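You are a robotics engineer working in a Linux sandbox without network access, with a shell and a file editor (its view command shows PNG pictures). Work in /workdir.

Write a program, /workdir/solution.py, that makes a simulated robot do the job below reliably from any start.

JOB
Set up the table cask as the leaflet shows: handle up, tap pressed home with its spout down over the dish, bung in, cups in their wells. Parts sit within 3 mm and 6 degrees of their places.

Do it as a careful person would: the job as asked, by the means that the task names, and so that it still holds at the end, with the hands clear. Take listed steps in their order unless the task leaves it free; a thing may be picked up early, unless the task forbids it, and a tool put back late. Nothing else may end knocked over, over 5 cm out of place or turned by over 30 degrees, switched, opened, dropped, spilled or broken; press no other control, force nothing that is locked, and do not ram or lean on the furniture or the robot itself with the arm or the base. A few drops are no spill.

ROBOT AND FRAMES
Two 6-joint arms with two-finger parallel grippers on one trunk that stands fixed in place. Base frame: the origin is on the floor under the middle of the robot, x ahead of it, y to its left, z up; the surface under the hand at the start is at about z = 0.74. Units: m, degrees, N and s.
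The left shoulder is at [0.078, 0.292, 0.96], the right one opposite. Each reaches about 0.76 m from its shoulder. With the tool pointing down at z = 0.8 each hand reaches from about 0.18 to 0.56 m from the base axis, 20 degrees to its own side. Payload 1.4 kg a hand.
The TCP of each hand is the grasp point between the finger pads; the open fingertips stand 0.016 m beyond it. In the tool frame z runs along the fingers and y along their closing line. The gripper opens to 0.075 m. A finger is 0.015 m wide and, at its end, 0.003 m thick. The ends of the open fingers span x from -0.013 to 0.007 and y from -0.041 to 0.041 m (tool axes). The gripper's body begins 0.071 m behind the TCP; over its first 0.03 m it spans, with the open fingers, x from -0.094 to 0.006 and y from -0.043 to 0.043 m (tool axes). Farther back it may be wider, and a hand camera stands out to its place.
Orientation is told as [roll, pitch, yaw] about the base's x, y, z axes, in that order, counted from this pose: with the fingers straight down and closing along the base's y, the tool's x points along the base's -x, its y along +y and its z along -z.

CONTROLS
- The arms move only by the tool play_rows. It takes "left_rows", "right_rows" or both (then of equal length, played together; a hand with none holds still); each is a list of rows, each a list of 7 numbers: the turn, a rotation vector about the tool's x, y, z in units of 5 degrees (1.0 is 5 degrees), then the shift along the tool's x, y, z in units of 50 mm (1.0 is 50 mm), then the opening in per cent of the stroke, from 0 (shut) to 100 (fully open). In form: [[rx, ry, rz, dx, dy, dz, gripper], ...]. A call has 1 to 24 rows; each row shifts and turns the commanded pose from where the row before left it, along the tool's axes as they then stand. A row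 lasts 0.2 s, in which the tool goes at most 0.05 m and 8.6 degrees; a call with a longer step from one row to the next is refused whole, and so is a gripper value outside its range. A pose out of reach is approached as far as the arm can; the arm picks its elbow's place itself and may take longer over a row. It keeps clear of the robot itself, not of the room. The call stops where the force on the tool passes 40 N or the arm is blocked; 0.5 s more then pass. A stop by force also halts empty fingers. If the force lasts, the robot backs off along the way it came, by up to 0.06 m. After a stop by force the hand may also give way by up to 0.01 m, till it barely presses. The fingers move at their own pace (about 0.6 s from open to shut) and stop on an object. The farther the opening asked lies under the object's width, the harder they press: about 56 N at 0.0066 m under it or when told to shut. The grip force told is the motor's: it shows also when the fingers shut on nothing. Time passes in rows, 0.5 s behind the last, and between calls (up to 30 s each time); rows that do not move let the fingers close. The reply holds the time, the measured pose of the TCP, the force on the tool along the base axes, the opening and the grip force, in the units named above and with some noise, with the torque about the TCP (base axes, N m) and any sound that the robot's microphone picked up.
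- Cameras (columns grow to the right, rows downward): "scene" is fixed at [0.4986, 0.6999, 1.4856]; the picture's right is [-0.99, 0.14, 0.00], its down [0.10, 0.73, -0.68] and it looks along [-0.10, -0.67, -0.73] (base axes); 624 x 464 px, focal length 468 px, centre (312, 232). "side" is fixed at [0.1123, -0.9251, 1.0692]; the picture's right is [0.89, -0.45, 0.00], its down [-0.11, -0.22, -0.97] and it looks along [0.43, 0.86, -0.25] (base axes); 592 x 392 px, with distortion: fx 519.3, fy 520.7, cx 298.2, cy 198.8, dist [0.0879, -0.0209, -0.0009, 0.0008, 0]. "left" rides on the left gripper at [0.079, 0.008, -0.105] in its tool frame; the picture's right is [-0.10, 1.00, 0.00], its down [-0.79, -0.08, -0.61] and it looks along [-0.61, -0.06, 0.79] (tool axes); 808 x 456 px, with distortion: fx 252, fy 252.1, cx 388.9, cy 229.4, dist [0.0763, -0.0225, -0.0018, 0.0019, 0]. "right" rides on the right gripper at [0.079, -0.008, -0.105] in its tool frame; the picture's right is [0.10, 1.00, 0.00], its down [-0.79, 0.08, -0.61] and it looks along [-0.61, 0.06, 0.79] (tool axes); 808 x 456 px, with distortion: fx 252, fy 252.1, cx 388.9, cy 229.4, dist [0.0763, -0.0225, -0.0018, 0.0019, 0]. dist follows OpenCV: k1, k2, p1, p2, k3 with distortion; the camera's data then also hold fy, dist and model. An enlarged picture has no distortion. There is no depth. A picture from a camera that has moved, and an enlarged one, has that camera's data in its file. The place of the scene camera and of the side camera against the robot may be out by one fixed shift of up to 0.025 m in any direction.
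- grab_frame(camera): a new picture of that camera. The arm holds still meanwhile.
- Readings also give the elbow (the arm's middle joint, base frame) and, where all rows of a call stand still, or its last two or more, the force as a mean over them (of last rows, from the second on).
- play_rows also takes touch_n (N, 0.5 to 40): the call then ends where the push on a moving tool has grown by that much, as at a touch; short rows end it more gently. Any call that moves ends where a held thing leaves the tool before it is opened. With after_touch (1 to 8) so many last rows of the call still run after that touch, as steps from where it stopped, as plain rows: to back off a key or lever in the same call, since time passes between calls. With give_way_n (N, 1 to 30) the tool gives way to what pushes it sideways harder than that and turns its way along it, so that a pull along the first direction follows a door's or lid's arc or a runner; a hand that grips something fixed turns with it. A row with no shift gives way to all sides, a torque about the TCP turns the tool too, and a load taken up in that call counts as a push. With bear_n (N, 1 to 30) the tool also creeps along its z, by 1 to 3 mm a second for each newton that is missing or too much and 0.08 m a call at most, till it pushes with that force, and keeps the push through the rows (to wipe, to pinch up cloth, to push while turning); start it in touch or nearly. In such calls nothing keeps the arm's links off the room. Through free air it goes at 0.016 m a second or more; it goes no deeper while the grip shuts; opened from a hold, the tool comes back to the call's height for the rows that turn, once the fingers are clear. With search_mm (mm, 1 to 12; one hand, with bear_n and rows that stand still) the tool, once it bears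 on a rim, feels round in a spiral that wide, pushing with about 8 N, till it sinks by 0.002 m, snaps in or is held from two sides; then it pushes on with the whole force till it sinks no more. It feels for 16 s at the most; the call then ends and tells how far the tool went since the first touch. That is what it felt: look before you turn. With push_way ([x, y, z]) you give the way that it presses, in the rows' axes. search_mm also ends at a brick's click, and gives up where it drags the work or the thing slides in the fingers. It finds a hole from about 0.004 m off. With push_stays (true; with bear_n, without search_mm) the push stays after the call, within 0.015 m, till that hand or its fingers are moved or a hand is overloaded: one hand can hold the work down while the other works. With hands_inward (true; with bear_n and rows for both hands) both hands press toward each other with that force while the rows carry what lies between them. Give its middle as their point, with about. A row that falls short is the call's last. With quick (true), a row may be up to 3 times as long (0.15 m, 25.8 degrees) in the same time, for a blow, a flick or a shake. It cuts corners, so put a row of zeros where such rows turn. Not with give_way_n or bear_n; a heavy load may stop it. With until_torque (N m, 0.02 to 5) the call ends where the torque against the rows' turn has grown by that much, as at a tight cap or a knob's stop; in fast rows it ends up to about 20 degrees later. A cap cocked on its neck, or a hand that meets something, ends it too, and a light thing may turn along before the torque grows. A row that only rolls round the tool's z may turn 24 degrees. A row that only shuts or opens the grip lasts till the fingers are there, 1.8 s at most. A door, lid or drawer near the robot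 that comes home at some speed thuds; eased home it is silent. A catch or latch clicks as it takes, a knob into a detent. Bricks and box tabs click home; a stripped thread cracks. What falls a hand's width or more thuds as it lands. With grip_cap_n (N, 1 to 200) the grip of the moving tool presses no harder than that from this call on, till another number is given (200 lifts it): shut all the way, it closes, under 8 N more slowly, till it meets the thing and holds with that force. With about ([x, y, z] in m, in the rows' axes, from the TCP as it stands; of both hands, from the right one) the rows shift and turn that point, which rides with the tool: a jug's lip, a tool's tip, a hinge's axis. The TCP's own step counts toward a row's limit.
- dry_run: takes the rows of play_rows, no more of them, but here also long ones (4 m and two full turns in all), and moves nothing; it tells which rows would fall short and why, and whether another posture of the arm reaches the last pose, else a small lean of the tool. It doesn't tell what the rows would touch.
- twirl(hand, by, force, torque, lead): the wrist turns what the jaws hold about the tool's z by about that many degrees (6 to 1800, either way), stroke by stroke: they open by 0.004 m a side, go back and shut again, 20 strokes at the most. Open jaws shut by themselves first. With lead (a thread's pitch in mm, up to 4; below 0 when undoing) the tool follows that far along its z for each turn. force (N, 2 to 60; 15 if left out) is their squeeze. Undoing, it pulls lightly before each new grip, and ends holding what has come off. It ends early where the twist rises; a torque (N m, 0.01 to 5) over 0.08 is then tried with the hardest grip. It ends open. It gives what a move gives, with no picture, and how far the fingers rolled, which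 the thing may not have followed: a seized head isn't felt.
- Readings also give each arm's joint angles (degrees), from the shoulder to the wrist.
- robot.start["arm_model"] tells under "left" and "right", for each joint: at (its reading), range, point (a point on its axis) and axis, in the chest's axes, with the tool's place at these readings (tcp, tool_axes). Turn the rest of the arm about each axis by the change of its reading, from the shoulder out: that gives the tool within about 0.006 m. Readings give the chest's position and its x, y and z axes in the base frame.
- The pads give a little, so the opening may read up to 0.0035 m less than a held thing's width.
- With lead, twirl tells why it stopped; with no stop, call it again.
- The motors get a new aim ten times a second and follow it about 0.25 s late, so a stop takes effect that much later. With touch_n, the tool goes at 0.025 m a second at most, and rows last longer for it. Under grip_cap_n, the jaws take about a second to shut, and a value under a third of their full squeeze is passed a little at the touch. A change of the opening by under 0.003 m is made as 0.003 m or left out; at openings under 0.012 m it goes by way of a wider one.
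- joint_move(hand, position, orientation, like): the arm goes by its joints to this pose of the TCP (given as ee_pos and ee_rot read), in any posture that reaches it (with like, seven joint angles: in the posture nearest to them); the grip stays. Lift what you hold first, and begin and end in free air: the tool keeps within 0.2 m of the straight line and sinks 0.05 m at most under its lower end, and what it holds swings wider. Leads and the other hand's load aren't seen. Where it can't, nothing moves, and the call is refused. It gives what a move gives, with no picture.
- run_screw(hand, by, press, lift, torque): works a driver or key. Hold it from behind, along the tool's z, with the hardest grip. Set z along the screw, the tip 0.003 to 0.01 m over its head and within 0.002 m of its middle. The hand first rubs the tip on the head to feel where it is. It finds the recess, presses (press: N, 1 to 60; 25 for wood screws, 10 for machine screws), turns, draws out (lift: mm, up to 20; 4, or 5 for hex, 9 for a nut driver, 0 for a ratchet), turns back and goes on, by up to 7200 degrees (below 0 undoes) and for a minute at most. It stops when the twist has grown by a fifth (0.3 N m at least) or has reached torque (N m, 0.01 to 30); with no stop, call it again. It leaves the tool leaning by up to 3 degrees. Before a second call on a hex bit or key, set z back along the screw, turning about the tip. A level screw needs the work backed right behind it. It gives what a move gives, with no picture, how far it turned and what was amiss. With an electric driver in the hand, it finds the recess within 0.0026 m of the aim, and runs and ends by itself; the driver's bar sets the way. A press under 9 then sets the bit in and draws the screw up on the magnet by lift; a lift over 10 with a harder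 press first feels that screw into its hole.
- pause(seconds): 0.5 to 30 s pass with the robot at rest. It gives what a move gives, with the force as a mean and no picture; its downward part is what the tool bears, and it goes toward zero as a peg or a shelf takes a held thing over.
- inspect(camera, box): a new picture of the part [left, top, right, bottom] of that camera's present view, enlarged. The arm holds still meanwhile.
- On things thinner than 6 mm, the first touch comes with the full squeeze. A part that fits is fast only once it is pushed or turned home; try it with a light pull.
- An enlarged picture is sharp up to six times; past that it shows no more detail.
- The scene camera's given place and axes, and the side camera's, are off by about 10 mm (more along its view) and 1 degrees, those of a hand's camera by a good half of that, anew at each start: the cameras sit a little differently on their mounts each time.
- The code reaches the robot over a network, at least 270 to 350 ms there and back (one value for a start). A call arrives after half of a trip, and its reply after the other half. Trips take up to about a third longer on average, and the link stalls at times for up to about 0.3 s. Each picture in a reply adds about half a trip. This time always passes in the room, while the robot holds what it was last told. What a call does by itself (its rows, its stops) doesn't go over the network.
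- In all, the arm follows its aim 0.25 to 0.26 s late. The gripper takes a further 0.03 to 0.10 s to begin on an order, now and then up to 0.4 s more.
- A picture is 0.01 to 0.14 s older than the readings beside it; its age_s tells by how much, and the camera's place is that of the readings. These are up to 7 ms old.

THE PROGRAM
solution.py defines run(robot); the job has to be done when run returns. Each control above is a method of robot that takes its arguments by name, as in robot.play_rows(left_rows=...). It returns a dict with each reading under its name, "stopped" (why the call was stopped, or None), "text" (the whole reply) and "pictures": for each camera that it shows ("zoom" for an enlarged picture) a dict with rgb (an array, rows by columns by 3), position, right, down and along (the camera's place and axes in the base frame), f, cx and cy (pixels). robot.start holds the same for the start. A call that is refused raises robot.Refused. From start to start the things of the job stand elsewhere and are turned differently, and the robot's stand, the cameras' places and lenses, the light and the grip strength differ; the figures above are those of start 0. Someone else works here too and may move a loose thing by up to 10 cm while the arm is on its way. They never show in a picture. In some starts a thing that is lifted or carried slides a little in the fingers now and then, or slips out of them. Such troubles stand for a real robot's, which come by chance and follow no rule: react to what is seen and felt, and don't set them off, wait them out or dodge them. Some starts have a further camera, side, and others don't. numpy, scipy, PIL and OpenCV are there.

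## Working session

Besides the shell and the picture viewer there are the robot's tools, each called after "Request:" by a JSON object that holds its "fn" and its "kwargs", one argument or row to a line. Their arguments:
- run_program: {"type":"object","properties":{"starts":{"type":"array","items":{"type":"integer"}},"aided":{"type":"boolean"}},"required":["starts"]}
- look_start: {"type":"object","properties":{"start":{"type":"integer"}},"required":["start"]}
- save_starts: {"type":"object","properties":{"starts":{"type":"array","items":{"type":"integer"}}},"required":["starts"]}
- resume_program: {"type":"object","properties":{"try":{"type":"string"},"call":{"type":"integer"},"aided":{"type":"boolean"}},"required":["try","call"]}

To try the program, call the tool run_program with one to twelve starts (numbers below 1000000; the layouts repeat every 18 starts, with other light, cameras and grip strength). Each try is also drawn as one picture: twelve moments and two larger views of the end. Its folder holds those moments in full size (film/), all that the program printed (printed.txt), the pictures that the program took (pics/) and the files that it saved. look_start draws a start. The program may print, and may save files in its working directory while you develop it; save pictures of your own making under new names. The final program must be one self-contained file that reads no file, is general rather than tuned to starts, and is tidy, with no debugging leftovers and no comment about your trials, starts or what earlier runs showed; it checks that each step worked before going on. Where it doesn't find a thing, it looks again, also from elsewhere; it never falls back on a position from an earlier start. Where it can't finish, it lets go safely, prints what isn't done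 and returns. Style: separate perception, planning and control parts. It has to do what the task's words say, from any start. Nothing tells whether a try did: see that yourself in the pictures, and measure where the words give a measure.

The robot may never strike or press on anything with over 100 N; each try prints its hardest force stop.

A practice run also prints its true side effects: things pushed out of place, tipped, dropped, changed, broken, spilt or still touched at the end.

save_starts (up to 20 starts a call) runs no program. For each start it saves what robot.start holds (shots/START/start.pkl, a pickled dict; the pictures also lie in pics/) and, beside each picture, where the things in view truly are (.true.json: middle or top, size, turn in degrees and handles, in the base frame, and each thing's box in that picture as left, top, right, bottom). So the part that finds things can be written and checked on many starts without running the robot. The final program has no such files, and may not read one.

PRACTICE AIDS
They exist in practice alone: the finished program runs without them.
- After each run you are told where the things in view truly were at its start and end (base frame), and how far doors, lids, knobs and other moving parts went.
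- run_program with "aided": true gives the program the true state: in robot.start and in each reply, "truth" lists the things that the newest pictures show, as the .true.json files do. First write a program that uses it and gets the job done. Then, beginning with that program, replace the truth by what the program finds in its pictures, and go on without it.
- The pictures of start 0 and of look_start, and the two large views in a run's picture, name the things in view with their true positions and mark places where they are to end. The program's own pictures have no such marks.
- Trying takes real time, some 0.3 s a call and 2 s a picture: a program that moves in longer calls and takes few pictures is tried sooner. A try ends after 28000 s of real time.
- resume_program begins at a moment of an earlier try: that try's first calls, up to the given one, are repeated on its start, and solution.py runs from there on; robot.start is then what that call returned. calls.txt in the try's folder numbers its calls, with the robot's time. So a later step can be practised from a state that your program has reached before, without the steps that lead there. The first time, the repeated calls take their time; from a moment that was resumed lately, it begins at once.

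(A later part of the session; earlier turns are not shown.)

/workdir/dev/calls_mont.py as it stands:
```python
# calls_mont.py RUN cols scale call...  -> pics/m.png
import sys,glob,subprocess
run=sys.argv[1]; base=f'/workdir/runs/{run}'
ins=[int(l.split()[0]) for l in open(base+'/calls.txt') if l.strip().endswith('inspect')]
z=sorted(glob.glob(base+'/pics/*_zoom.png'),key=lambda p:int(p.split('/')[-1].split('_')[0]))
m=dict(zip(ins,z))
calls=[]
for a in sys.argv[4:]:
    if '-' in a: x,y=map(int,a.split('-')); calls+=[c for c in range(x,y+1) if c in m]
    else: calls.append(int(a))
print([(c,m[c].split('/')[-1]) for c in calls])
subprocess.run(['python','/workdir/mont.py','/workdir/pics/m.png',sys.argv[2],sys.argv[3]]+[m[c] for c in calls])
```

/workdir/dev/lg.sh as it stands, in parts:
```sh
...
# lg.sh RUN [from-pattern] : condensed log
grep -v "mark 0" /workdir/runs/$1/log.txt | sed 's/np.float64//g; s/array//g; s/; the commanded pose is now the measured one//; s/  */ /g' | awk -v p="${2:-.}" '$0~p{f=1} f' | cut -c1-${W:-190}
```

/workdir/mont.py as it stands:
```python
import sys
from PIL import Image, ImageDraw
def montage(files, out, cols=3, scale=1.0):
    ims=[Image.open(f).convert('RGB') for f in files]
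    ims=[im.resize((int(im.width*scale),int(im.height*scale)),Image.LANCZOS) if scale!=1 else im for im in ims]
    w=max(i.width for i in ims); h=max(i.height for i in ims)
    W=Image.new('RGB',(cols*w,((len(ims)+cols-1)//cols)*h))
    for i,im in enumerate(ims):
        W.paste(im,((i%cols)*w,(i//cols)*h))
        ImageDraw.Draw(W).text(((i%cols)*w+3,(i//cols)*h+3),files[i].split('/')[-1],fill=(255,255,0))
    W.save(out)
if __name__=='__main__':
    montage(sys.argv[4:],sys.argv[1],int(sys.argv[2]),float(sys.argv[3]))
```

```bash
cd /workdir; cat src/64_plan.py
```

```text
class Stop:
    """A pose on a thing's way, with each arm's Stations for bringing it there and for taking it on.

    In the air, giver holds the thing at the joint angles q.
    """

    def __init__(self, T, bring, take, cost=0.0, giver=None, q=None):
        self.T, self.bring, self.take, self.cost, self.giver, self.q = T, bring, take, cost, giver, q

    def least(self, grasps):
        return min(((take.costs + grasps.costs).min() for take in self.take.values()), default=np.inf)


class OneGrasp:
    """Stands for Stations where only the grasp k is of use."""

    def __init__(self, T, grasps, k):
        self.tools, self.ways = T @ grasps.tools, np.zeros((len(grasps.costs), 3))
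        self.costs = np.where(np.arange(len(grasps.costs)) == k, 0, np.inf)


class Move:
    """One carry: an arm takes a thing with the grasp k at one stop and leaves it at the next.

    via are the stops between the first and the last one of the whole chain.
    """

    def __init__(self, limb, grasps, k, chain, cost):
        self.limb, self.cost, self.via, self.in_air = limb, cost, chain[1:-1], bool(chain[1].giver)
        self.width, self.opening = grasps.widths[k], grasps.openings[k]
        take, bring = chain[0].take[limb], chain[1].bring[limb]
        self.start = chain[0].T
        self.grasp, self.take_way = inverse(self.start) @ take.tools[k], take.ways[k]
        self.goal, self.leave_way = bring.tools[k] @ inverse(self.grasp), bring.ways[k]


def counter_force(T, tools):
    """The force by which tools on the cask at T bear a unit push on the tap and keep the cask from tipping."""
    points = (inverse(T) @ tools @ shift(PAD))[..., :3, 3]
    return T[:3, 2] - np.multiply.outer((points[..., 1] - TAP_SEAT[1, 3]) / (112 * MM - points[..., 2]), Z)


def most_force(limb, q, force):
    """How many times a force the soft arm can put forth before it lags so far that it is stopped."""
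    frames = limb.frames(q)
    J = jacobian(frames, (frames[..., 6, :, :] @ shift(PAD))[..., :3, 3])
    lags = np.einsum('...ij,...i->...j', J[..., :3, :], force) / STIFFNESS
    turned = norm(np.einsum('...ij,...j->...i', J[..., 3:, :], lags))
    room = np.where(lags > 0, JOINT_HIGH - q, q - JOINT_LOW) + np.sign(lags) * limb.zero.value + 2 * DEG
    return np.minimum(42 * DEG / turned, (np.minimum(room, 28 * DEG) / (abs(lags) + 1e-9)).min(-1))


class Planner:
    TABLE_COST = 4
    HANDOVER_COST = 8
    FUMBLE_COST = 25

    def __init__(self, world):
        self.world = world
        self.rng = np.random.default_rng(0)

    def park(self, limb):
        """Joint angles that keep an arm out of the other's way."""
        return np.array([-limb.sign * 75, -15, 100, 80, 0, 0]) * DEG

    def space(self, limb, without=()):
        """An arm's space while the other one is parked."""
        return Space(self.world, limb, without, self.park(self.world.other(limb)))

    def viewpoint(self, limb, point):
        """Joint angles at which the hand points at a spot of the table from well above all things."""
        places = self.rng.uniform((0.24, point[1] - 0.2, 1.0), (0.5, point[1] + 0.2, 1.12), (400, 3))
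        tools = frame(point - places, np.cross(Z, places - limb.root[:3, 3]), places)
        q = limb.solve(tools)
        fine = limb.margin(q) > 5 * DEG
        if not fine.any():
            return None
        free = Space(self.world, limb).clearance(q[fine], STROKE) >= FAR
        return q[fine][free][np.argmin(tools[fine][free, 2, 2])] if free.any() else None

    def stop(self, thing, T, grasps, up=Z, cost=0.0):
        stations = {limb: Stations(self.space(limb, [thing]), thing.kind, T, grasps, up,
                                   len(grasps.costs) - 1 if limb is thing.limb else None)
                    for limb in self.world.limbs}
        return Stop(T, stations, stations, cost)

    def hold(self, limb, tap):
        """The Move by which an arm takes hold of the seated cask, well away from the tap's place."""
        cask = self.world.one(CASK)
        grasps = clear_of(cask_holds(), cask, self.world.riders(cask))
        stations = Stations(self.space(limb, [cask, tap]), CASK, cask.T, grasps, lift=0)
        k = np.flatnonzero(np.isfinite(stations.costs))
        if not len(k):
            return None
        q = limb.solve(stations.tools[k])
        balls = ball_centres(limb.frames(q))
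        room = (norm(balls - apply(cask.T @ TAP_SEAT, [0, 0.03, 0.12])) - BALL_RADII).min(1)
        weakness = np.maximum(23 - most_force(limb, q, counter_force(cask.T, stations.tools[k])), 0)
        costs = stations.costs[k] + grasps.costs[k] + 60 * np.maximum(0.16 - room, 0) + 0.7 * weakness
        return Move(limb, grasps, k[costs.argmin()], [Stop(cask.T, {limb: stations}, {limb: stations})] * 2,
                    costs.min())

    def seat_stop(self, thing, seat, grasps):
        """The stop at a seat. One arm has the tap by its barrel while the other holds the cask."""
        if seat.kind is not TAP:
            return self.stop(thing, shift(seat.up * seat.loose) @ seat.T, grasps, seat.up)
        stations = {}
        for limb in self.world.limbs:
            hold = self.hold(self.world.other(limb), thing)
            if hold:
                space = Space(self.world, limb, [thing], hold.limb.solve(hold.goal @ hold.grasp), [hold.width])
                stations[limb] = Stations(space, TAP, seat.T, grasps, seat.up,
                                          len(grasps.costs) - 1 if limb is thing.limb else None)
                most = np.nan_to_num(most_force(limb, limb.solve(stations[limb].tools), -seat.up))
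                weakness = 3 * (1 - grasps.tools[:, 2, 2] ** 2) + 0.6 * np.maximum(42 - most, 0)
                stations[limb].costs += np.where(grasps.widths > 14 * MM, hold.cost + weakness, np.inf)
        return Stop(seat.T, stations, stations)

    def handover(self, thing, grasps, k, giver, q):
        """The stop where the giver, at the joint angles q, holds a thing out with the grasp k."""
        tool = giver.frames(q)[6]
        T = tool @ inverse(grasps.tools[k])
        taker = self.world.other(giver)
        space = Space(self.world, taker, [thing], q, [grasps.widths[k], grasps.openings[k]])
        return Stop(T, {giver: OneGrasp(T, grasps, k)},
                    {taker: Stations(space, thing.kind, T, grasps, tool[:3, 2])}, self.HANDOVER_COST, giver, q)

    def stands(self, thing, count):
        """So many ways to stand a thing down, drawn from those not far from how it is turned now."""
        stands = np.array(thing.kind.stands)
        turns = angle_between(stands[:, 2, :3], thing.T[2, :3])
        turns[abs(stands[:, 2, 2] - stands[turns.argmin(), 2, 2]) > 0.5] = np.inf
        return stands[np.argmin(turns + self.rng.uniform(0, 100 * DEG, (count, len(stands))), 1)]

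    def table_poses(self, thing, goal, haste=1, rest=None):
        """Poses on free parts of the table: first the roomy ones and, with haste, those on the way."""
        kind, count = thing.kind, 3000
        rests = self.stands(thing, count) if rest is None else rest[None]
        side = 0.55 - kind.radius / 2
        spots = np.c_[self.rng.uniform((0.22 + 0.7 * kind.radius, -side), (0.66, side), (count, 2)), np.full(count, TABLE_Z)]
        poses = (shift(spots) @ spin(Z, self.rng.uniform(0, 2 * np.pi, count))
                 @ shift(-apply(rests, kind.middle[None])[:, 0] * [1, 1, 0]) @ rests)
        room = np.clip(1.5 * (0.21 - abs(spots[:, 0] - 0.45)) + 0.06, 0, 0.12)
        for other in self.world.known():
            if not other.goes_with(thing):
                local = apply(inverse(other.T), spots + 20 * MM * Z)
                room = np.min([room] + [solid.distance(local) for solid in other.kind.solids], 0)
        detour = norm(spots - thing.middle) + norm(spots - goal[:3, 3])
        poses = poses[np.argsort((0.3 + 0.7 * haste) * detour - 5 * room + self.rng.uniform(0, 0.5, count))]
        return poses[self.space(self.world.limbs[0], [thing]).solid_gap(poses, kind.points) > 20 * MM]

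    def table_stops(self, thing, poses, grasps):
        return (self.stop(thing, T, grasps, cost=self.TABLE_COST) for T in poses)

    def promising(self, thing, poses, grasps, last):
        """Those of the poses, the best first, at which a thing can be had in a way that suits the stop last."""
        best = np.full(len(poses), np.inf)
        for limb, bring in last.bring.items():
            space, wanted = self.space(limb, [thing]), bring.costs + grasps.costs
            for k in np.argsort(wanted + self.rng.uniform(0, 6, len(wanted)))[:16]:
                costs = np.where(wanted[k] + 2 < best, 0, np.inf)
                if tips_over(thing.kind, poses[0], grasps.tools[k]):
                    for tilted in TIPPING[::-4]:
                        costs = rate(space, poses @ tilted @ grasps.tools[k], grasps.widths[k], costs)
                costs = rate(space, poses @ grasps.tools[k], grasps.openings[k], costs)
                best = np.minimum(best, costs + wanted[k])
        order = np.argsort(best + self.rng.uniform(0, 3, len(best)))
        yield from poses[order[np.isfinite(best[order])]]

    def air_stops(self, thing, grasps, stops):
        """Handovers from grasps that can be had at one of the stops to grasps that suit the goal."""
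        givers = [(limb, take.costs + grasps.costs) for stop in stops if stop is not stops[1]
                  for limb, take in stop.take.items() if np.isfinite(take.costs).any()]
        while givers and thing.kind is not CASK:
            giver, costs = givers[int(len(givers) * self.rng.uniform() ** 3)]
            taker = self.world.other(giver)
            wanted = stops[1].bring[taker].costs if taker in stops[1].bring else np.zeros(len(costs))
            k, j = (np.argmin(c + self.rng.uniform(0, 5, len(c)))
                    for c in (costs, np.where(np.isfinite(wanted), wanted, 99) + grasps.costs))
            tools = pose(Rotation.random(300, self.rng).as_matrix(),
                         self.rng.uniform((0.3, -0.08, 0.92), (0.5, 0.08, 1.1), (300, 3)))
            q = giver.solve(tools)
            met = tools @ inverse(grasps.tools[k]) @ grasps.tools[j]
            ease = np.minimum(giver.margin(q), taker.margin(taker.solve(met)))
            q = q[np.argmax(ease)]
            if ease.max() > 8 * DEG and self.space(giver, [thing]).clearance(q[None], STROKE)[0] >= FAR:
                yield self.handover(thing, grasps, k, giver, q)
            else:
                yield Stop(None, {}, {})

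    def first_stop(self, thing):
        """The thing's grasps, the one that holds it now being the last, and the stop where it is.

        A sort of grasp that has been tried again and again grows dearer.
        """
        grasps = clear_of(grasps_of(thing.kind), thing, self.world.riders(thing))
        if thing.kind is CASK and thing.tumbled:
            grasps = grasps + rolled_cask_grasps()
        tried = np.sum(abs(grasps.widths[:, None] - thing.widths_tried) < 3.5 * MM, 1)
        grasps = Grasps(grasps.tools, grasps.widths, grasps.costs + np.maximum(tried - 1, 0) * 1.5, grasps.holds)
        holder = thing.limb
        if not holder:
            first = self.stop(thing, thing.T, grasps)
            if (thing.kind.radius < SMALL or thing.kind is SADDLE and not thing.base) and first.least(grasps) > 13:
                grasps = sum((askew(self.space(limb, [thing]), thing, grasps, self.rng)
                              for limb in self.world.limbs), grasps)
                first = self.stop(thing, thing.T, grasps)
            return grasps, first
        grasps = grasps + Grasps([inverse(thing.place.value)], [holder.opening + 2 * MM], 0, 0.2)
        first = self.handover(thing, grasps, len(grasps.costs) - 1, holder, holder.q)
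        first.take[holder] = first.bring[holder]
        return grasps, first

    def next_move(self, thing, seat, before=None):
        """The first carry of the cheapest chain that brings a thing to a seat, or None.

        The stops of the Move before are tried first.
        """
        grasps, first = self.first_stop(thing)
        stops = [first, self.seat_stop(thing, seat, grasps)]
        if thing.fumbled and thing.limb in stops[1].bring:
            stops[1].bring[thing.limb].costs[-1] += self.FUMBLE_COST
        floor = stops[0].least(grasps) + stops[1].least(grasps)
        if not np.isfinite(floor):
            return None
        for stop in before.via if before else ():
            if not stop.giver:
                stops.append(self.stop(thing, stop.T, grasps, cost=stop.cost))
            else:
                unlike = norm((stop.T @ grasps.tools - stop.giver.frames(stop.q)[6]).reshape(-1, 16))
                for k in {unlike.argmin(), len(unlike) - 1 if stop.giver is thing.limb else unlike.argmin()}:
                    stops.append(self.handover(thing, grasps, k, stop.giver, stop.q))

        def carries(a, b):
            return {limb: a.take[limb].costs + b.bring[limb].costs + grasps.costs + b.cost + 0.1
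                    for limb in a.take if limb in b.bring}

        def more_stops():
            poses = self.table_poses(thing, seat.T)
            roomy = self.table_stops(thing, poses, grasps)
            apt = self.table_stops(thing, self.promising(thing, poses, grasps, stops[1]), grasps)
            yield itertools.islice(roomy, 12)
            while True:
                yield itertools.chain(itertools.islice(apt, 8), itertools.islice(roomy, 6),
                                      itertools.islice(self.air_stops(thing, grasps, stops), 20))

        batches = more_stops()
        known = {}
        for batch in range(12):
            for a, b in itertools.product(stops, stops):
                if (a, b) not in known:
                    known[a, b] = min((c.min() for c in carries(a, b).values()), default=np.inf)
            lengths = np.array([[known[a, b] for b in stops] for a in stops])
            total, after = dijkstra(lengths.T, indices=1, return_predecessors=True)
            if total[0] < max(floor + 8 + 5 * batch, before.cost if before else 0):
                break
            stops += list(next(batches))
        if after[0] < 0:
            return None
        chain = [0]
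        while chain[-1] != 1:
            chain.append(after[chain[-1]])
        limb, costs = min(carries(first, stops[chain[1]]).items(), key=lambda item: item[1].min())
        return Move(limb, grasps, costs.argmin(), [stops[k] for k in chain], total[0])

    def move_aside(self, thing, rest=None):
        """The Move that leaves a thing on a free and handy part of the table, or None.

        A held thing that can't be stood there is brought down just as it hangs in the fingers.
        """
        grasps, first = self.first_stop(thing)
        moves = []
        for count, stop in enumerate(self.table_stops(thing, self.table_poses(thing, thing.T, 0, rest)[:120], grasps)):
            for limb in [thing.limb] if thing.limb else self.world.limbs:
                costs = (first.take[limb].costs + stop.bring[limb].costs + grasps.costs
                         + 2 * min(stop.least(grasps), 50))
                if np.isfinite(costs.min()):
                    moves.append(Move(limb, grasps, costs.argmin(), [first, stop], costs.min()))
            if len(moves) > 12 or moves and count > 40:
                break
        if not moves and thing.limb and rest is None:
            hanging = frame(-Z, Y) @ thing.place.value
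            lowest = min(apply(hanging, thing.kind.points)[:, 2].min(), -FINGERTIP - 1 * MM)
            return self.move_aside(thing, shift(-lowest * Z) @ hanging)
        return min(moves, key=lambda move: move.cost, default=None)

    def pick_cost(self, thing):
        grasps, first = self.first_stop(thing)
        return first.least(grasps)

    def shut_in(self, seats):
        """The small things that will be hard to take when the cask lies in its saddles."""
        small = [thing for thing in self.world.known() if thing.kind.radius < SMALL and not thing.base]
        with self.world.imagined():
            for thing, seat in zip([*self.world.all(SADDLE), self.world.one(CASK)],
                                   [seat for seat in seats if seat.kind in (SADDLE, CASK)]):
                thing.mount(seat.base, seat.place, 1, 1)
            later = {thing: self.pick_cost(thing) for thing in small}
        return [thing for thing in small if later[thing] > 15 or later[thing] > max(self.pick_cost(thing) + 3, 9)]
```

```bash
cd /workdir; for r in 30 31 42 43 44 45 48 49 52 56 57; do echo "== $r"; grep -i "trouble\|TRUTH\|SOUND\|STOPPED\|missed\|lag " runs/033_start$r/log.txt | grep -v "snap" | sed 's/np.float64//g; s/array//g; s/  */ /g' | cut -c1-170; done
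```

```text
== 30
 89 176 TROUBLE the saddle has slid in the fingers @ ['bring', 'put_down', 'check_grip']
 119 237 TROUBLE the saddle has slid in the fingers @ ['run', 'approach', 'check_grip']
 260 552 TROUBLE the cask has slid in the fingers @ ['run', 'approach', 'check_grip']
 405 891 STOPPED play_rows row 10 (left hand): the arm was blocked
 415 907 STOPPED play_rows row 10 (left hand): the arm was blocked
 725 1602 errors sad 0.9/0.1 sad 0.3/0.2 dis 0.5/0.3 cas 0.8/0.2 tap 0.2/1.5 bun 0.1/0.3 cup 0.4/0.8 cup 0.3/0.2 cup 0.5/0.2 cup 0.2/0.3 troubles 3 t 1602 real 2296
== 31
 100 201 TRUTH cask plinth [ 0.461 -0.006 0.752] off [-39. -20. 0.]
 107 211 TRUTH cask plinth [ 0.461 -0.006 0.752] off [ 3. -0. 0.]
 418 913 STOPPED play_rows row 11 (right hand): the arm was blocked
 424 920 STOPPED play_rows row 11 (right hand): the arm was blocked
 772 1667 errors sad 0.7/0.0 sad 0.6/0.2 dis 0.4/0.2 cas 0.2/0.5 tap 0.3/1.0 bun 0.2/0.2 cup 0.2/0.1 cup 0.6/0.2 cup 0.2/0.4 cup 0.6/0.1 troubles 0 t 1667 real 2585
== 42
 84 156 lag left [ 0.7 -0. 0.6 -0.8 -1.8 3. ] path [[-26, 52, 79, 50, -1, 60], [-31, 55, 73, 54, 0, 42]] t: 155.9
 689 1515 TROUBLE the cup has slid in the fingers @ ['run', 'enter', 'check_grip']
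 784 1692 errors sad 1.0/0.6 sad 0.6/0.3 dis 0.3/0.1 cas 1.1/0.4 tap 0.2/0.8 bun 0.1/0.3 cup 0.3/0.1 cup 0.4/0.3 cup 0.4/0.1 cup 0.6/1.4 troubles 1 t 1692 real 2820
== 43
 100 204 lag left [ 0.2 -0.1 -0.5 -1.5 1.4 -3.7] path [[-38, 35, 110, 36, 0, 50], [-36, 32, 116, 33, 0, 61]] t: 204.5
 105 212 lag left [ 0.4 0.1 -0.6 -2. 0.3 -3.8] path [[-36, 32, 115, 32, 1, 57], [-33, 28, 123, 30, 0, 77]] t: 212.2
 110 218 lag left [ 0.8 0.2 -0.6 -2. -0.1 -3.2] path [[-32, 28, 122, 28, 1, 73], [-33, 27, 124, 29, 0, 77]] t: 217.5
 682 1533 errors sad 0.9/0.2 sad 1.0/0.4 dis 0.6/0.1 cas 0.3/0.8 tap 0.1/2.7 bun 0.4/0.2 cup 0.1/0.2 cup 0.4/0.3 cup 0.4/0.1 cup 0.4/0.1 troubles 0 t 1533 real 2685
== 44
 351 774 TROUBLE the tap is not where it was @ ['bring', 'pick', 'see']
 352 774 TRUTH brass tap [0.674 0.025 0.799] off [7. 8. 7.]
 362 820 TRUTH brass tap [ 0.292 -0.116 0.78 ] off [ 2. 0. -5.]
 753 1685 errors sad 0.3/0.3 sad 0.4/0.3 dis 0.6/0.1 cas 0.6/0.2 tap 0.2/0.5 bun 0.1/0.3 cup 0.4/0.4 cup 0.1/0.9 cup 0.6/0.1 cup 0.3/0.2 troubles 1 t 1685 real 2581
== 45
 223 469 TRUTH table cask [ 0.68 -0.212 0.816] off [ 83. -12. -0.]
 226 469 missed? opening 39.9 [ 0.5 2. -23. -0.7 0. -0.1]
 226 469 TROUBLE the cask is not where it was @ ['pick', 'grasp', 'see']
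 238 480 TRUTH table cask [ 0.68 -0.212 0.816] off [ 2. -1. -1.]
 442 950 STOPPED play_rows row 11 (left hand): the arm was blocked
 732 1591 errors sad 0.8/0.2 sad 0.5/0.2 dis 0.5/0.0 cas 0.9/0.3 tap 0.2/0.1 bun 0.1/0.2 cup 0.4/0.3 cup 0.3/0.2 cup 0.4/0.2 cup 0.5/0.2 troubles 1 t 1591 real 2475
== 48
 104 213 TRUTH cask saddle [0.279 0.076 0.806] off [ 2. -3. -13.]
 109 224 TRUTH cask saddle [0.593 0.079 0.83 ] off [ 2. 1. -0.]
 167 368 TRUTH cask saddle [0.511 0.089 0.8 ] off [ 2. -2. -32.]
 168 368 TROUBLE the saddle has slid in the fingers @ ['run', 'approach', 'check_grip']
 170 372 TRUTH cask saddle [0.51 0.089 0.8 ] off [2. 2. 0.]
 283 648 TROUBLE the cask has slid in the fingers @ ['run', 'approach', 'check_grip']
 459 1069 STOPPED play_rows row 8 (left hand): the arm was blocked
 545 1232 lag left [ 0.2 -0.4 0.8 -3.1 -0.6 -0.1] path [[19, 8, 147, 31, 44, 99], [16, 11, 149, 24, 44, 95], [15, 12, 150, 22, 45, 93], [13, 12, 150, 20, 45, 92]] t: 1231
 766 1728 errors sad 0.6/0.1 sad 0.3/0.2 dis 0.2/0.2 cas 0.3/0.0 tap 0.2/0.3 bun 0.1/0.3 cup 0.3/0.1 cup 0.4/0.4 cup 0.3/0.1 cup 0.3/0.1 troubles 2 t 1728 real 2408
== 49
 273 584 TRUTH table cask [0.285 0.271 0.853] off [ 2. -12. -2.]
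 575 1280 TROUBLE the cup has slid in the fingers @ ['run', 'enter', 'check_grip']
 795 1796 errors sad 0.5/0.6 sad 0.6/0.2 dis 0.6/0.1 cas 0.7/0.3 tap 0.4/0.8 bun 0.1/0.1 cup 0.5/0.2 cup 0.3/0.2 cup 0.4/0.4 cup 0.4/0.1 troubles 1 t 1796 real 2967
== 52
 114 235 TROUBLE the saddle has slid in the fingers @ ['run', 'approach', 'check_grip']
 509 1181 STOPPED play_rows row 10 (right hand): the arm was blocked
 516 1190 STOPPED play_rows row 10 (right hand): the arm was blocked
 604 1380 TROUBLE the cup has slid in the fingers @ ['run', 'approach', 'check_grip']
 780 1787 errors sad 0.8/0.3 sad 0.5/0.1 dis 0.4/0.1 cas 2.1/0.7 tap 0.2/0.3 bun 0.2/0.4 cup 0.5/0.1 cup 0.5/0.2 cup 0.5/0.1 cup 0.3/0.0 troubles 2 t 1787 real 2902
== 56
 98 196 TROUBLE the saddle has moved @ ['bring', 'pick', 'grasp']
 254 505 STOPPED play_rows row 9 (right hand): the arm was blocked
 255 506 TROUBLE stopped in row 9 (right hand): the arm was blocked; the commanded pose is now the measured one @ ['put_down', 'follow', 'play']
 300 600 TRUTH table cask [0.278 0.245 0.85 ] off [ -4. -16. -5.]
 305 613 TRUTH table cask [0.498 0.003 0.904] off [ 5. -1. 2.]
 629 1421 TRUTH tasting cup [ 0.418 -0.237 0.763] off [25. 92. -0.]
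 634 1421 missed? opening 59.4 [ 7.2 0.4 -52.7 -0.2 1.2 -0.4]
 634 1421 TROUBLE the cup is not where it was @ ['pick', 'grasp', 'see']
 643 1421 TRUTH tasting cup [ 0.418 -0.237 0.763] off [ 2. -1. -1.]
 816 1809 errors sad 1.5/1.5 sad 0.5/0.3 dis 0.5/0.2 cas 0.8/1.0 tap 0.4/0.8 bun 0.2/0.3 cup 0.4/0.2 cup 1.7/0.1 cup 0.4/0.3 cup 0.2/0.1 troubles 3 t 1809 real 2790
== 57
 69 139 lag right [-0.5 0.1 -0.4 -0.8 -0.7 3.9] path [[37, 60, 64, 58, -1, -57], [36, 56, 71, 54, -1, -66]] t: 138.9
 74 146 lag right [-0.8 0.2 -0.2 -0.5 1.1 4.3] path [[36, 56, 71, 53, -1, -62], [36, 52, 79, 50, -1, -79]] t: 146.3
 79 152 lag right [-1.4 0.3 -0.1 -0.1 0.8 4.6] path [[35, 52, 78, 50, 0, -75], [37, 52, 78, 51, -1, -80]] t: 151.8
 252 560 TRUTH table cask [ 0.523 -0.38 0.816] off [ 5. -12. -14.]
 256 578 TRUTH table cask [ 0.523 -0.38 0.816] off [-4. -2. -1.]
 285 652 lag right [ 1.2 -1.6 -1.7 -2.4 -3.9 1.4] path [[-27, 27, 139, -68, -74, -6], [-8, 25, 106, 21, -34, -46], [-5, 30, 98, 29, -26, -46], [-1, 36, 90, 37, -19, -45]]
 512 1228 TRUTH brass tap [ 0.496 -0.071 0.84 ] off [-11. 7. -1.]
 871 2226 lag right [ 0. 2.4 -3.7 0.4 0.3 -0.1] path [[-74, -15, 99, 80, 0, 1], [30, 31, 56, 74, 6, 3], [32, 32, 55, 74, 6, 3], [33, 32, 55, 74, 6, 3]] t: 2225.9
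 904 2261 errors sad 1.8/1.9 sad 0.4/0.6 dis 0.6/0.2 cas 0.8/0.4 tap 0.2/0.5 bun 0.1/0.4 cup 0.8/1.4 cup 0.5/0.2 cup 0.4/0.3 cup 0.4/0.3 troubles 0 t 2261 real 3357
```

```bash
cd /workdir; cat src/50_finder.py; python dev/calls_mont.py 033_start40 4 0.5 498 512 524 553 596 607
```

```text
# ======================================================================================
# Perception: finding things anywhere on the table
# ======================================================================================

WORK_AREA = np.array([(0.17, -0.62), (0.76, 0.62)])
LEAFLET_AREA = np.array([(0.6, -0.5), (1.0, 0.5)])
FOUND_MATCH = 0.7
SMALL = 45 * MM


def directions(count):
    z = np.linspace(-1, 1, count + 2)[1:-1]
    a = np.arange(count) * np.pi * (3 - 5 ** 0.5)
    return np.c_[np.sqrt(1 - z * z) * np.cos(a), np.sqrt(1 - z * z) * np.sin(a), z]


class Sketch:
    """A mesh's outline as seen from all round: for each direction, points and their tangents."""

    VIEWS = directions(200)
    COUNT = 64

    def __init__(self, mesh):
        self.mesh = mesh
        corners = mesh.triangles.reshape(-1, 3)
        self.middle = (corners.min(0) + corners.max(0)) / 2
        self.radius = norm(corners - self.middle).max()
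        distance = 0.5 + self.radius
        paper = Picture(dict(rgb=np.zeros((400, 400, 3)), f=150 * distance / self.radius, cx=200, cy=200,
                             right=X, down=Y, along=Z, position=np.zeros(3)))
        points, tangents = [], []
        for view in self.VIEWS:
            outline = Outline(mesh, inverse(frame(-view, (0.3, 0.9, 0.1), self.middle + distance * view)), paper)
            pick = np.linspace(0, len(outline) - 1, self.COUNT).astype(int)
            points.append(outline.local[pick])
            tangents.append(unit(np.diff(mesh.ends[outline.line[pick]], axis=1)[:, 0]))
        self.points, self.tangents = np.float32(points), np.float32(tangents)


class View:
    """A picture made ready for the search; hidden marks what the arms and tall known things cover."""

    def __init__(self, world, camera, picture, sought):
        self.camera, self.picture, self.C = camera, picture, inverse(camera.T)
        self.hidden = np.zeros(picture.size[::-1], np.uint8)
        shapes = [(thing.T, solid.corners) for thing in world.known() for solid in thing.kind.solids
                  if not thing.goes_with(sought) and thing.kind not in (PLINTH, RACK)]
        for limb in world.limbs:
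            shapes += [(limb.T, solid.corners) for solid in finger_solids(round(limb.opening / MM))]
            if limb is not camera.limb:
                shapes += [(shift(centre), BEVELS * radius)
                           for centre, radius in zip(ball_centres(limb.frames()), BALL_RADII)]
        for T, corners in shapes:
            points = apply(self.C @ T, corners)
            if points[:, 2].min() > 0.01:
                hull = cv2.convexHull(np.clip(picture.project(points), -9000, 9000).astype(np.int32))
                cv2.fillConvexPoly(self.hidden, hull, 1)
        self.hidden = cv2.dilate(self.hidden, np.ones((5, 5), np.uint8)) > 0

    def places(self, points):
        """Rows and columns of points in the camera's frame, and which of them are in sight."""
        pixels = self.picture.project(points)
        inside = self.picture.holds(pixels) & (points[..., 2] > 0.02)
        u, v = np.moveaxis((pixels * inside[..., None] + 0.5).astype(int), -1, 0)
        return v, u, inside & ~self.hidden[v, u]

    def near_edges(self, points, reach):
        """Which points of the room have an edge within reach."""
        points = apply(self.C, points)
        v, u, seen = self.places(points)
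        return seen & (self.picture.edge_gaps()[:, v, u, 1].min(0) < reach * self.picture.f / points[:, 2] + 2)

    def scores(self, sketch, poses, slack):
        """How well the sketch lies on edges, give or take slack, in each of these poses."""
        T = (self.C @ poses).astype(np.float32)
        view = np.argmax((inverse(T)[:, :3, 3] - sketch.middle) @ sketch.VIEWS.T, 1)
        points = apply(T, sketch.points[view])
        tangents = sketch.tangents[view] @ np.swapaxes(T[:, :3, :3], 1, 2)
        along = tangents[..., :2] - points[..., :2] * tangents[..., 2:] / points[..., 2:]
        way = np.round(np.arctan2(-along[..., 0], along[..., 1]) * EDGE_WAYS / np.pi).astype(int) % EDGE_WAYS
        v, u, seen = self.places(points)
        slack = np.maximum(slack * self.picture.f / points[..., 2:], 2)
        near, clutter = (np.clip(1 - self.picture.edge_gaps()[ways, v, u] / slack, 0, 1) @ [0.35, 0.65]
                         for ways in (way, (way + EDGE_WAYS // 2) % EDGE_WAYS))
        return np.where(seen, near - 0.4 * clutter, 0.15).mean(1)


def distinct(poses, points, apart, count):
    """The first poses that put some points apart from where the poses before them do."""
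    moved = apply(poses, points)
    open_ = np.ones(len(poses), bool)
    chosen = []
    while open_.any() and len(chosen) < count:
        chosen.append(np.argmax(open_))
        open_ &= norm(moved - moved[chosen[-1]]).max(1) > apart
    return chosen


class Finder:
    """hints are the spots where one camera alone has seen something."""

    def __init__(self, world, eyes):
        self.world, self.eyes = world, eyes
        self.rng = np.random.default_rng(0)
        self.sketches = {}
        self.hints = []

    def sketch(self, thing):
        """The Sketch of a thing with all that it bears."""
        riders = self.world.riders(thing)
        places = [inverse(thing.T) @ rider.T for rider in riders]
        key = (thing.kind, *(tuple(np.round(T[:3, 3], 2)) for T in places))
        if key not in self.sketches:
            self.sketches[key] = Sketch(sum((rider.kind.mesh.moved(T) for rider, T in zip(riders, places)),
                                            thing.kind.mesh))
        return self.sketches[key]

    def rests(self, thing, sketch, view, area, count, anyhow):
        """Random poses of a thing in an area, on the table or on something flat: at rest, or turned anyhow."""
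        spots = np.c_[self.rng.uniform(*area, (4 * count, 2)), np.full(4 * count, TABLE_Z)]
        free = np.ones(len(spots), bool)
        for other in self.world.known():
            if not other.goes_with(thing) and not other.limb:
                local = apply(inverse(other.T), spots + 8 * MM * Z)
                covered = np.min([solid.box_distance(local) for solid in other.kind.solids], 0) < 0
                if other.kind in FLAT_TOPS and thing.kind.mass:
                    spots[covered, 2] += FLAT_TOPS[other.kind]
                else:
                    free &= ~covered
        if sketch.radius < 0.1:
            free &= view.near_edges(spots + sketch.radius / 2 * Z, sketch.radius / 2)
        spots = spots[free][:count]
        rests = thing.kind.rests
        odds = np.where(np.arange(len(rests)) == 0, 1, 1 if thing.kind is TAP else 0.6)
        if anyhow:
            turned = pose(Rotation.random(500, self.rng).as_matrix())
            lowest = apply(turned, thing.kind.points)[..., 2].min(1)
            rests, odds = shift(np.outer(-lowest - 4 * MM, Z)) @ turned, np.ones(len(turned))
        rests = np.array([shift(-apply(rest, sketch.middle) * [1, 1, 0]) @ rest for rest in rests])
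        turns = self.rng.uniform(-1, 1, len(spots)) * (40 * DEG if thing.kind is LEAFLET else np.pi)
        return (pose(p=spots) @ spin(Z, turns)
                @ rests[self.rng.choice(len(rests), len(spots), p=odds / odds.sum())])

    def search(self, thing, view, area, count, keep, by_place=False, anyhow=False):
        """The poses in an area that best fit a view; distinct in place or in pose."""
        sketch = self.sketch(thing)
        poses = self.rests(thing, sketch, view, area, count, anyhow)
        if not len(poses):
            return []
        marks = sketch.middle + sketch.radius * np.array([Z, -Z] if thing.kind.round else [Z, -Z, X, Y])
        slack = np.clip(sketch.radius / 4, 5 * MM, 25 * MM)
        for seeds in (200, 100, 50, 30, 0):
            scores = np.concatenate([view.scores(sketch, part, slack)
                                     for part in np.array_split(poses, 1 + len(poses) // 4000)])
            poses = poses[np.argsort(-scores)[:3000]]
            if seeds:
                brood = 120 if anyhow else 30
                poses = np.repeat(poses[distinct(poses, marks, 1.5 * slack, seeds)], brood, 0)
                jolts = self.rng.normal(size=(2, len(poses), 3)) * 0.6 * slack
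                jolts[:, ::brood] = 0
                middle = pose(p=apply(poses, sketch.middle[None])[:, 0])
                poses = (middle @ pose(turn(jolts[0] * [anyhow, anyhow, 1] * 1.5 / sketch.radius), jolts[1] * [1, 1, 0])
                         @ inverse(middle) @ poses)
                slack *= 0.62
        return poses[distinct(poses, marks.mean(0, keepdims=True) if by_place else marks,
                              sketch.radius * (0.7 if by_place else 0.3), keep)]

    def overlaps(self, thing):
        points = apply(thing.T, thing.kind.points)
        return any(solid.distance(apply(inverse(other.T), points)).min() < -7 * MM
                   for other in self.world.known() if other is not thing for solid in other.kind.solids)

    def fit(self, thing, T, camera, picture):
        """Puts a thing where a Fit from the pose T finds it. Gives the Fit, or None if it is poor."""
        rise, tilt = (8, 8) if thing.tumbled else (0.7, 0.5)
        thing.put(T, (3, 3, rise / 2), (tilt / 2, tilt / 2, 6))
        mesh = self.sketch(thing).mesh
        for rider in self.world.riders(thing):
            rider.known = False
        guess = camera.guess().inverse() @ thing.guess()
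        fit = Fit(mesh, picture, guess.T, self.world.filter.cov_of(guess),
                  self.world.screens(camera)(thing), np.zeros(6))
        if fit.match < FOUND_MATCH or fit.outline.share < 0.4 or self.overlaps(thing):
            return None
        thing.put(T, (60, 60, rise), (tilt, tilt, 30))
        self.world.filter.learn(camera.guess().inverse() @ thing.guess(), fit.T, fit.weight, fit.pull)
        for rider in self.world.riders(thing):
            rider.known = True
        return fit

    def evidence(self, thing, match, length):
        """The length of outline that is found less that which is not; standing upright is likelier."""
        return (2 * match - 1) * length * (1 if thing.kind is TAP or thing.T[2, 2] > 0.9 else 0.85)

    def options(self, things, camera, picture, area):
        """The few (thing, pose) that best explain a close picture."""
        options = []
        for thing in things:
            view = View(self.world, camera, picture, thing)
            poses = [*self.search(thing, view, area, 6000, 7)]
            if thing.tumbled:
                poses += [*self.search(thing, view, area, 40000, 7, anyhow=True)]
            for T in poses:
                with self.world.imagined():
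                    fit = self.fit(thing, T, camera, picture)
                    if fit:
                        options.append((self.evidence(thing, 0.15 + fit.merit, fit.outline.length), thing, T))
        return [option[1:] for option in sorted(options, key=lambda option: -option[0])[:5]]

    def identify(self, things, camera, middle):
        """Looks closely at a spot and tells which of the things is there, if any.

        A small thing has to show in two cameras, or plainly in that of a near hand.
        """
        radius = max(self.sketch(thing).radius for thing in things)
        picture = self.eyes.zoom(camera, middle + unit(CUBE) * (1.3 * radius + 25 * MM))
        area = middle[:2] + np.array([[-1], [1]]) * (20 * MM + 0.3 * radius)
        shots, best = None, (0, None, None)
        for thing, T in self.options(things, camera, picture, area):
            with self.world.imagined():
                self.fit(thing, T, camera, picture)
                shots = shots or [(camera, picture)] + [
                    (other, self.eyes.zoom(other, thing.middle + unit(CUBE) * (1.3 * radius + 15 * MM)))
                    for other in self.world.cameras if other is not camera and self.eyes.oriented(other)
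                    and self.eyes.in_sight(other, thing) > 0.25]
                self.eyes.track(thing, shots, UPSETS[:1])
                found = self.eyes.matches(thing, shots)
                votes = sum(1 if match > FOUND_MATCH else -0.5 * (match < 0.5) for match, _ in found.values())
                plain = thing.kind.radius > 2 * SMALL or (
                    camera.limb and norm(camera.T[:3, 3] - middle) < 0.5 and found.get(camera, [0])[0] > 0.85)
                if self.overlaps(thing):
                    continue
                if votes >= 1.5 or plain and votes >= 1:
                    evidence = sum(self.evidence(thing, *values) for values in found.values())
                    best = max(best, (evidence, thing, T), key=lambda option: option[0])
                elif votes > 0.5 and all(norm(thing.middle[:2] - spot) > 50 * MM for spot in self.hints):
                    self.hints.append(thing.middle[:2])
        _, thing, T = best
        if thing:
            self.fit(thing, T, camera, picture)
            self.eyes.track(thing, shots, UPSETS[:1])
            self.hints = [spot for spot in self.hints if norm(thing.middle[:2] - spot) > 25 * MM]
        return thing

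    def sweep(self, camera, picture, things):
        """Searches one camera's view for those of the things that are missing."""
        empty = {}
        for thing in things:
            if thing.known or thing.base or not self.eyes.oriented(camera):
                continue
            small = thing.kind.radius < SMALL
            area = LEAFLET_AREA if thing.kind is LEAFLET else WORK_AREA
            view = View(self.world, camera, picture, thing)
            for T in self.search(thing, view, area, 30000, 5 if small else 3, by_place=True):
                middle = apply(T, self.sketch(thing).middle)
                tried = empty.setdefault(small or thing.kind, [])
                if any(norm(middle - spot) < 15 * MM for spot in tried):
                    continue
                tried.append(middle)
                rivals = {other.kind: other for other in self.world.things[::-1]
                          if small and other.kind.radius < SMALL and not other.known and not other.base}
                if self.identify(list({**rivals, thing.kind: thing}.values()), camera, middle) is thing:
                    break

    def scan(self, cameras):
        """Searches the views of these cameras for all that is missing.

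        The largest things come first, since they tell where the other cameras are.
        """
        pictures = {camera: self.eyes.zoom(camera) for camera in cameras}
        for things in (self.world.things[:3], self.world.things):
            for camera, picture in pictures.items():
                if not all(thing.known for thing in things) and self.eyes.orient(camera, picture):
                    self.sweep(camera, picture, things)
            for camera, picture in pictures.items():
                self.eyes.oriented(camera) or self.eyes.orient(camera, picture)
[(498, '546_zoom.png'), (512, '561_zoom.png'), (524, '573_zoom.png'), (553, '603_zoom.png'), (596, '648_zoom.png'), (607, '660_zoom.png')]
```

View /workdir/pics/m.png

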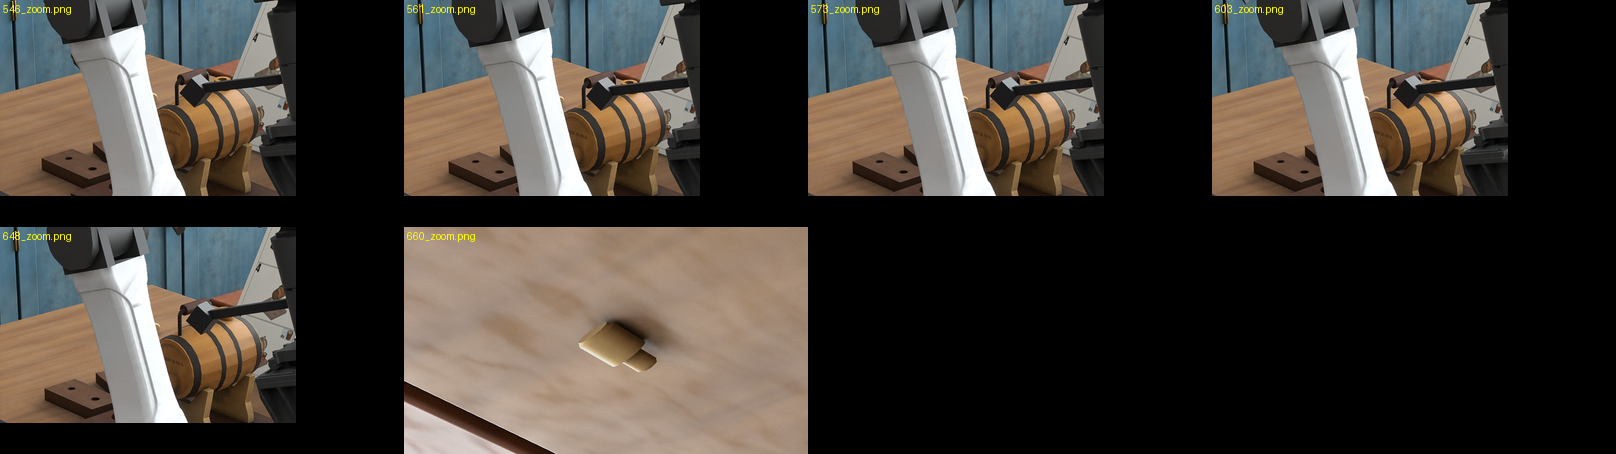

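```bash
cd /workdir; cat src/45_eyes.py; grep -n "def screens" -A42 src/40_world.py
```

```text
# ======================================================================================
# Perception: measuring things that are about where they are thought to be
# ======================================================================================

GOOD_MATCH, SURE_MATCH = 0.6, 0.82
UPSETS = [(0.03, 0.03, 0), (2, 2, 0), (8, 12, 0), (2, 2, 0.25)]
GREAT_UPSETS = [(8, 12, 0), (14, 12, 0), (8, 25, 0.2), (15, 30, 0.2), (15, 30, 0)]
LANDMARKS = (PLINTH, CASK, SADDLE)
ANCHORS = (PLINTH, LEAFLET, CASK, RACK, BLOCK)
CUBE = np.array(list(itertools.product((-1, 1), repeat=3)))


class Eyes:
    def __init__(self, robot, world):
        self.robot, self.world, self.filter = robot, world, world.filter
        self.rng = np.random.default_rng(0)

    def zoom(self, camera, points=None):
        """A picture of these points of the room, or of all that the camera sees."""
        box_ = [0, 0, *map(int, camera.size)]
        if points is not None:
            box_ = camera.box_around(apply(inverse(camera.T), points))
        return Picture(self.robot.inspect(camera=camera.name, box=box_)['pictures']['zoom'])

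    def find_mount(self, limb):
        """Learns how the hand's camera sits from the edges of its own empty fingers."""
        camera = self.world.hand_cameras[limb]
        fingers = finger_mesh(limb.opening, FINGER[3:])
        reach = apply(limb.T, fingers.ends.reshape(-1, 3))
        picture = self.zoom(camera, np.concatenate([reach + corner * 12 * MM for corner in CUBE]))
        guess = camera.mount.guess().inverse()
        fit = fit_mesh(fingers, picture, guess.T, self.filter.cov_of(guess), None, self.rng)
        if fit and fit.match > GOOD_MATCH:
            self.filter.learn(guess, fit.T, fit.weight / 4, fit.pull / 4)
            return True
        return False

    def anchors(self):
        return [thing for thing in self.world.known() if thing.kind in ANCHORS and not thing.limb]

    def oriented(self, camera):
        """Whether it is well known where the things are as seen from this camera."""
        anchors = self.anchors()
        if not anchors:
            return True
        guess = camera.guess().inverse() @ anchors[0].guess()
        R = guess.T[:3, :3]
        return np.trace((R @ self.filter.cov_of(guess)[:3, :3] @ R.T)[:2, :2]) < (7 * MM) ** 2

    def orient(self, camera, picture):
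        """Finds a camera's place from all the large things at once. Tells whether it could."""
        anchors = self.anchors()
        if anchors and not self.oriented(camera):
            first = anchors[0]
            meshes = [thing.kind.mesh.moved(inverse(first.T) @ thing.T) for thing in anchors]
            guess = camera.guess().inverse() @ first.guess()
            fits = [fit_mesh(sum(meshes[1:], meshes[0]), picture, guess.T, self.filter.cov_of(guess) * widen,
                             self.world.screens(camera)(*anchors), self.rng) for widen in (1, 1, 2.5)]
            fit = max(filter(None, fits), key=lambda fit: fit.merit, default=None)
            if fit is None or fit.match < GOOD_MATCH or fit.outline.length < 500:
                return False
            self.filter.learn(guess, fit.T, np.linalg.inv(spread(3, 0.6)))
        for thing in anchors:
            if thing.kind in LANDMARKS:
                self.track(thing, [(camera, picture)], UPSETS[:1])
        return self.oriented(camera)

    def outline(self, thing, camera, picture, screen):
        """The thing's outline in a picture, or None where too little of it is in sight."""
        T = inverse(camera.T) @ thing.T
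        points = apply(T, thing.kind.points)
        if not np.any(picture.holds(picture.project(points)) & (points[:, 2] > 0)):
            return None
        outline = Outline(thing.kind.mesh, T, picture, screen)
        enough = outline.length > 90 and outline.share > (0.3 if thing.kind.radius < 0.04 else 0.08)
        return outline if enough else None

    def measure(self, thing, shots):
        """Learns from a thing in some pictures. Gives how well it then matches them, or None."""
        for camera, picture in shots:
            screen = self.world.screens(camera)(thing)
            if self.outline(thing, camera, picture, screen):
                guess = camera.guess().inverse() @ thing.guess()
                fit = fit_mesh(thing.kind.mesh, picture, guess.T, self.filter.cov_of(guess), screen, self.rng)
                if fit and fit.match > GOOD_MATCH:
                    self.filter.learn(guess, fit.T, fit.weight, fit.pull)
        found = np.array(list(self.matches(thing, shots).values()))
        return float(np.average(found[:, 0], weights=np.minimum(found[:, 1], 600))) if len(found) else None

    def matches(self, thing, shots):
        """For each camera that shows a thing, the share of its outline that is on edges, and its length."""
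        found = {}
        for camera, picture in shots:
            outline = self.outline(thing, camera, picture, self.world.screens(camera)(thing))
            if outline:
                found[camera] = edge_match(picture, outline), outline.length
        return found

    def track(self, thing, shots, upsets):
        """Measures a thing that may have been upset. Gives how well it matches: 0 if lost, None if unseen.

        Each upset is its shift and turn, and how far the arms' joints are off (millimetres, degrees).
        """
        before = kept = self.filter.save()
        best = 0
        for *upset, wander in upsets:
            if wander and best:
                break
            self.filter.restore(before)
            thing.loosen(*upset)
            for limb in self.world.limbs:
                self.filter.loosen(limb.wander, np.eye(6) * (wander * DEG) ** 2)
            match = self.measure(thing, shots)
            if match is None:
                break
            if match > max(best + 0.04, GOOD_MATCH):
                best, kept = match, self.filter.save()
            if best > SURE_MATCH:
                break
        self.filter.restore(kept)
        return best if best or match is not None else None

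    def in_sight(self, camera, thing, view=None):
        """The share of a thing that a camera sees, or would see from the pose view."""
        points = apply(inverse(camera.T if view is None else view) @ thing.T, thing.kind.points)
        return np.mean(camera.holds(points) & ~self.world.screens(camera, view)(thing).hides(points))

    def shots(self, thing, spot=None, cameras=None, rim=14 * MM):
        """A close picture of a thing, and of the point spot, from each camera that sees the thing."""
        shots = []
        for camera in self.world.cameras if cameras is None else cameras:
            if self.oriented(camera) and self.in_sight(camera, thing) > 0.15:
                guess = camera.guess().inverse() @ thing.guess()
                room = rim + 2.5 * np.sqrt(np.trace(self.filter.cov_of(guess)[:3, :3]))
                points = apply(thing.T, thing.kind.points)
                if spot is not None:
                    points = np.r_[points, spot + CUBE * 12 * MM]
                shots.append((camera, self.zoom(camera, np.concatenate([points + c * room for c in unit(CUBE)]))))
        return shots

    def look(self, thing, **options):
        """Measures a thing and the large ones about it. Gives those that don't match their places."""
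        shots = self.shots(thing, **options)
        others = [other for other in self.world.known() if other.kind in LANDMARKS and not other.goes_with(thing)]
        strayed = [other for other in others if self.track(other, shots, UPSETS[:2]) == 0]
        return [thing] * (self.track(thing, shots, UPSETS) == 0) + strayed

    def try_places(self, thing, places, cov, rim):
        """Measures a thing from each of these places on its base. Of good matches, keeps the one that explains most."""
        shots = self.shots(thing, rim=rim)
        before = self.filter.save()
        best = 0, before
        for place in places:
            self.filter.restore(before)
            thing.place.value = place
            self.filter.loosen(thing.place, cov)
            if (self.measure(thing, shots) or 0) > GOOD_MATCH:
                evidence = sum((2 * match - 1) * length for match, length in self.matches(thing, shots).values())
                best = max(best, (evidence, self.filter.save()), key=lambda tried: tried[0])
        self.filter.restore(best[1])
        return best[1] is not before

    def find_handle(self, cask):
        """Tries the cask in every turn about its axis, and end for end, since its body matches in all of them."""
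        turns = spin(Z, np.arange(0, 360, 18) * DEG)
        turns = np.r_[turns, at(0, 0, 140) @ spin(Y, np.pi) @ turns]
        turns = turns[apply(cask.T @ turns, CASK.points)[..., 2].min(1) > TABLE_Z - 6 * MM]
        self.try_places(cask, cask.place.value @ turns, spread((2, 2, 0.5), (0, 0, 6)), 45 * MM)

    def find_in_hand(self, thing):
        """Looks for a held thing that has slid in the jaws, or has swung about their closing line."""
        if self.track(thing, self.shots(thing, rim=40 * MM), GREAT_UPSETS):
            return True
        swings = shift(PAD) @ spin(Y, np.arange(-90, 91, 12) * DEG) @ shift(-PAD)
        return self.try_places(thing, swings @ thing.place.value, spread(4, 5), 30 * MM + thing.kind.radius / 2)
394:    def screens(self, camera, view=None):
395-        """A function that gives all that stands before the camera, some things left out.
396-
397-        With view, a hand camera's pose, its own arm is left out too.
398-        """
399-        C = inverse(camera.T if view is None else view)
400-        triangles = {thing: apply(C @ thing.T, thing.kind.mesh.triangles) for thing in self.known()}
401-        triangles[TRUNK] = apply(C, TRUNK.mesh.triangles)
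402-        balls = []
403-        for limb in self.limbs:
404-            own = limb is camera.limb
405-            frames = C @ limb.frames()
406-            hand = finger_mesh(limb.opening + 2 * MM * (limb.held is not None)) + CARRIAGE
407-            triangles[limb] = apply(inverse(camera.mount.value) if own else frames[6], hand.triangles)
408-            if not own or view is None:
409-                balls.append(np.c_[ball_centres(frames), BALL_RADII][BALL_LINKS < (3 if own else 7)])
410-
411-        def screen(*without):
412-            return Screen(np.concatenate([t for key, t in triangles.items() if key not in without]),
413-                          np.concatenate(balls))
414-        return screen
```

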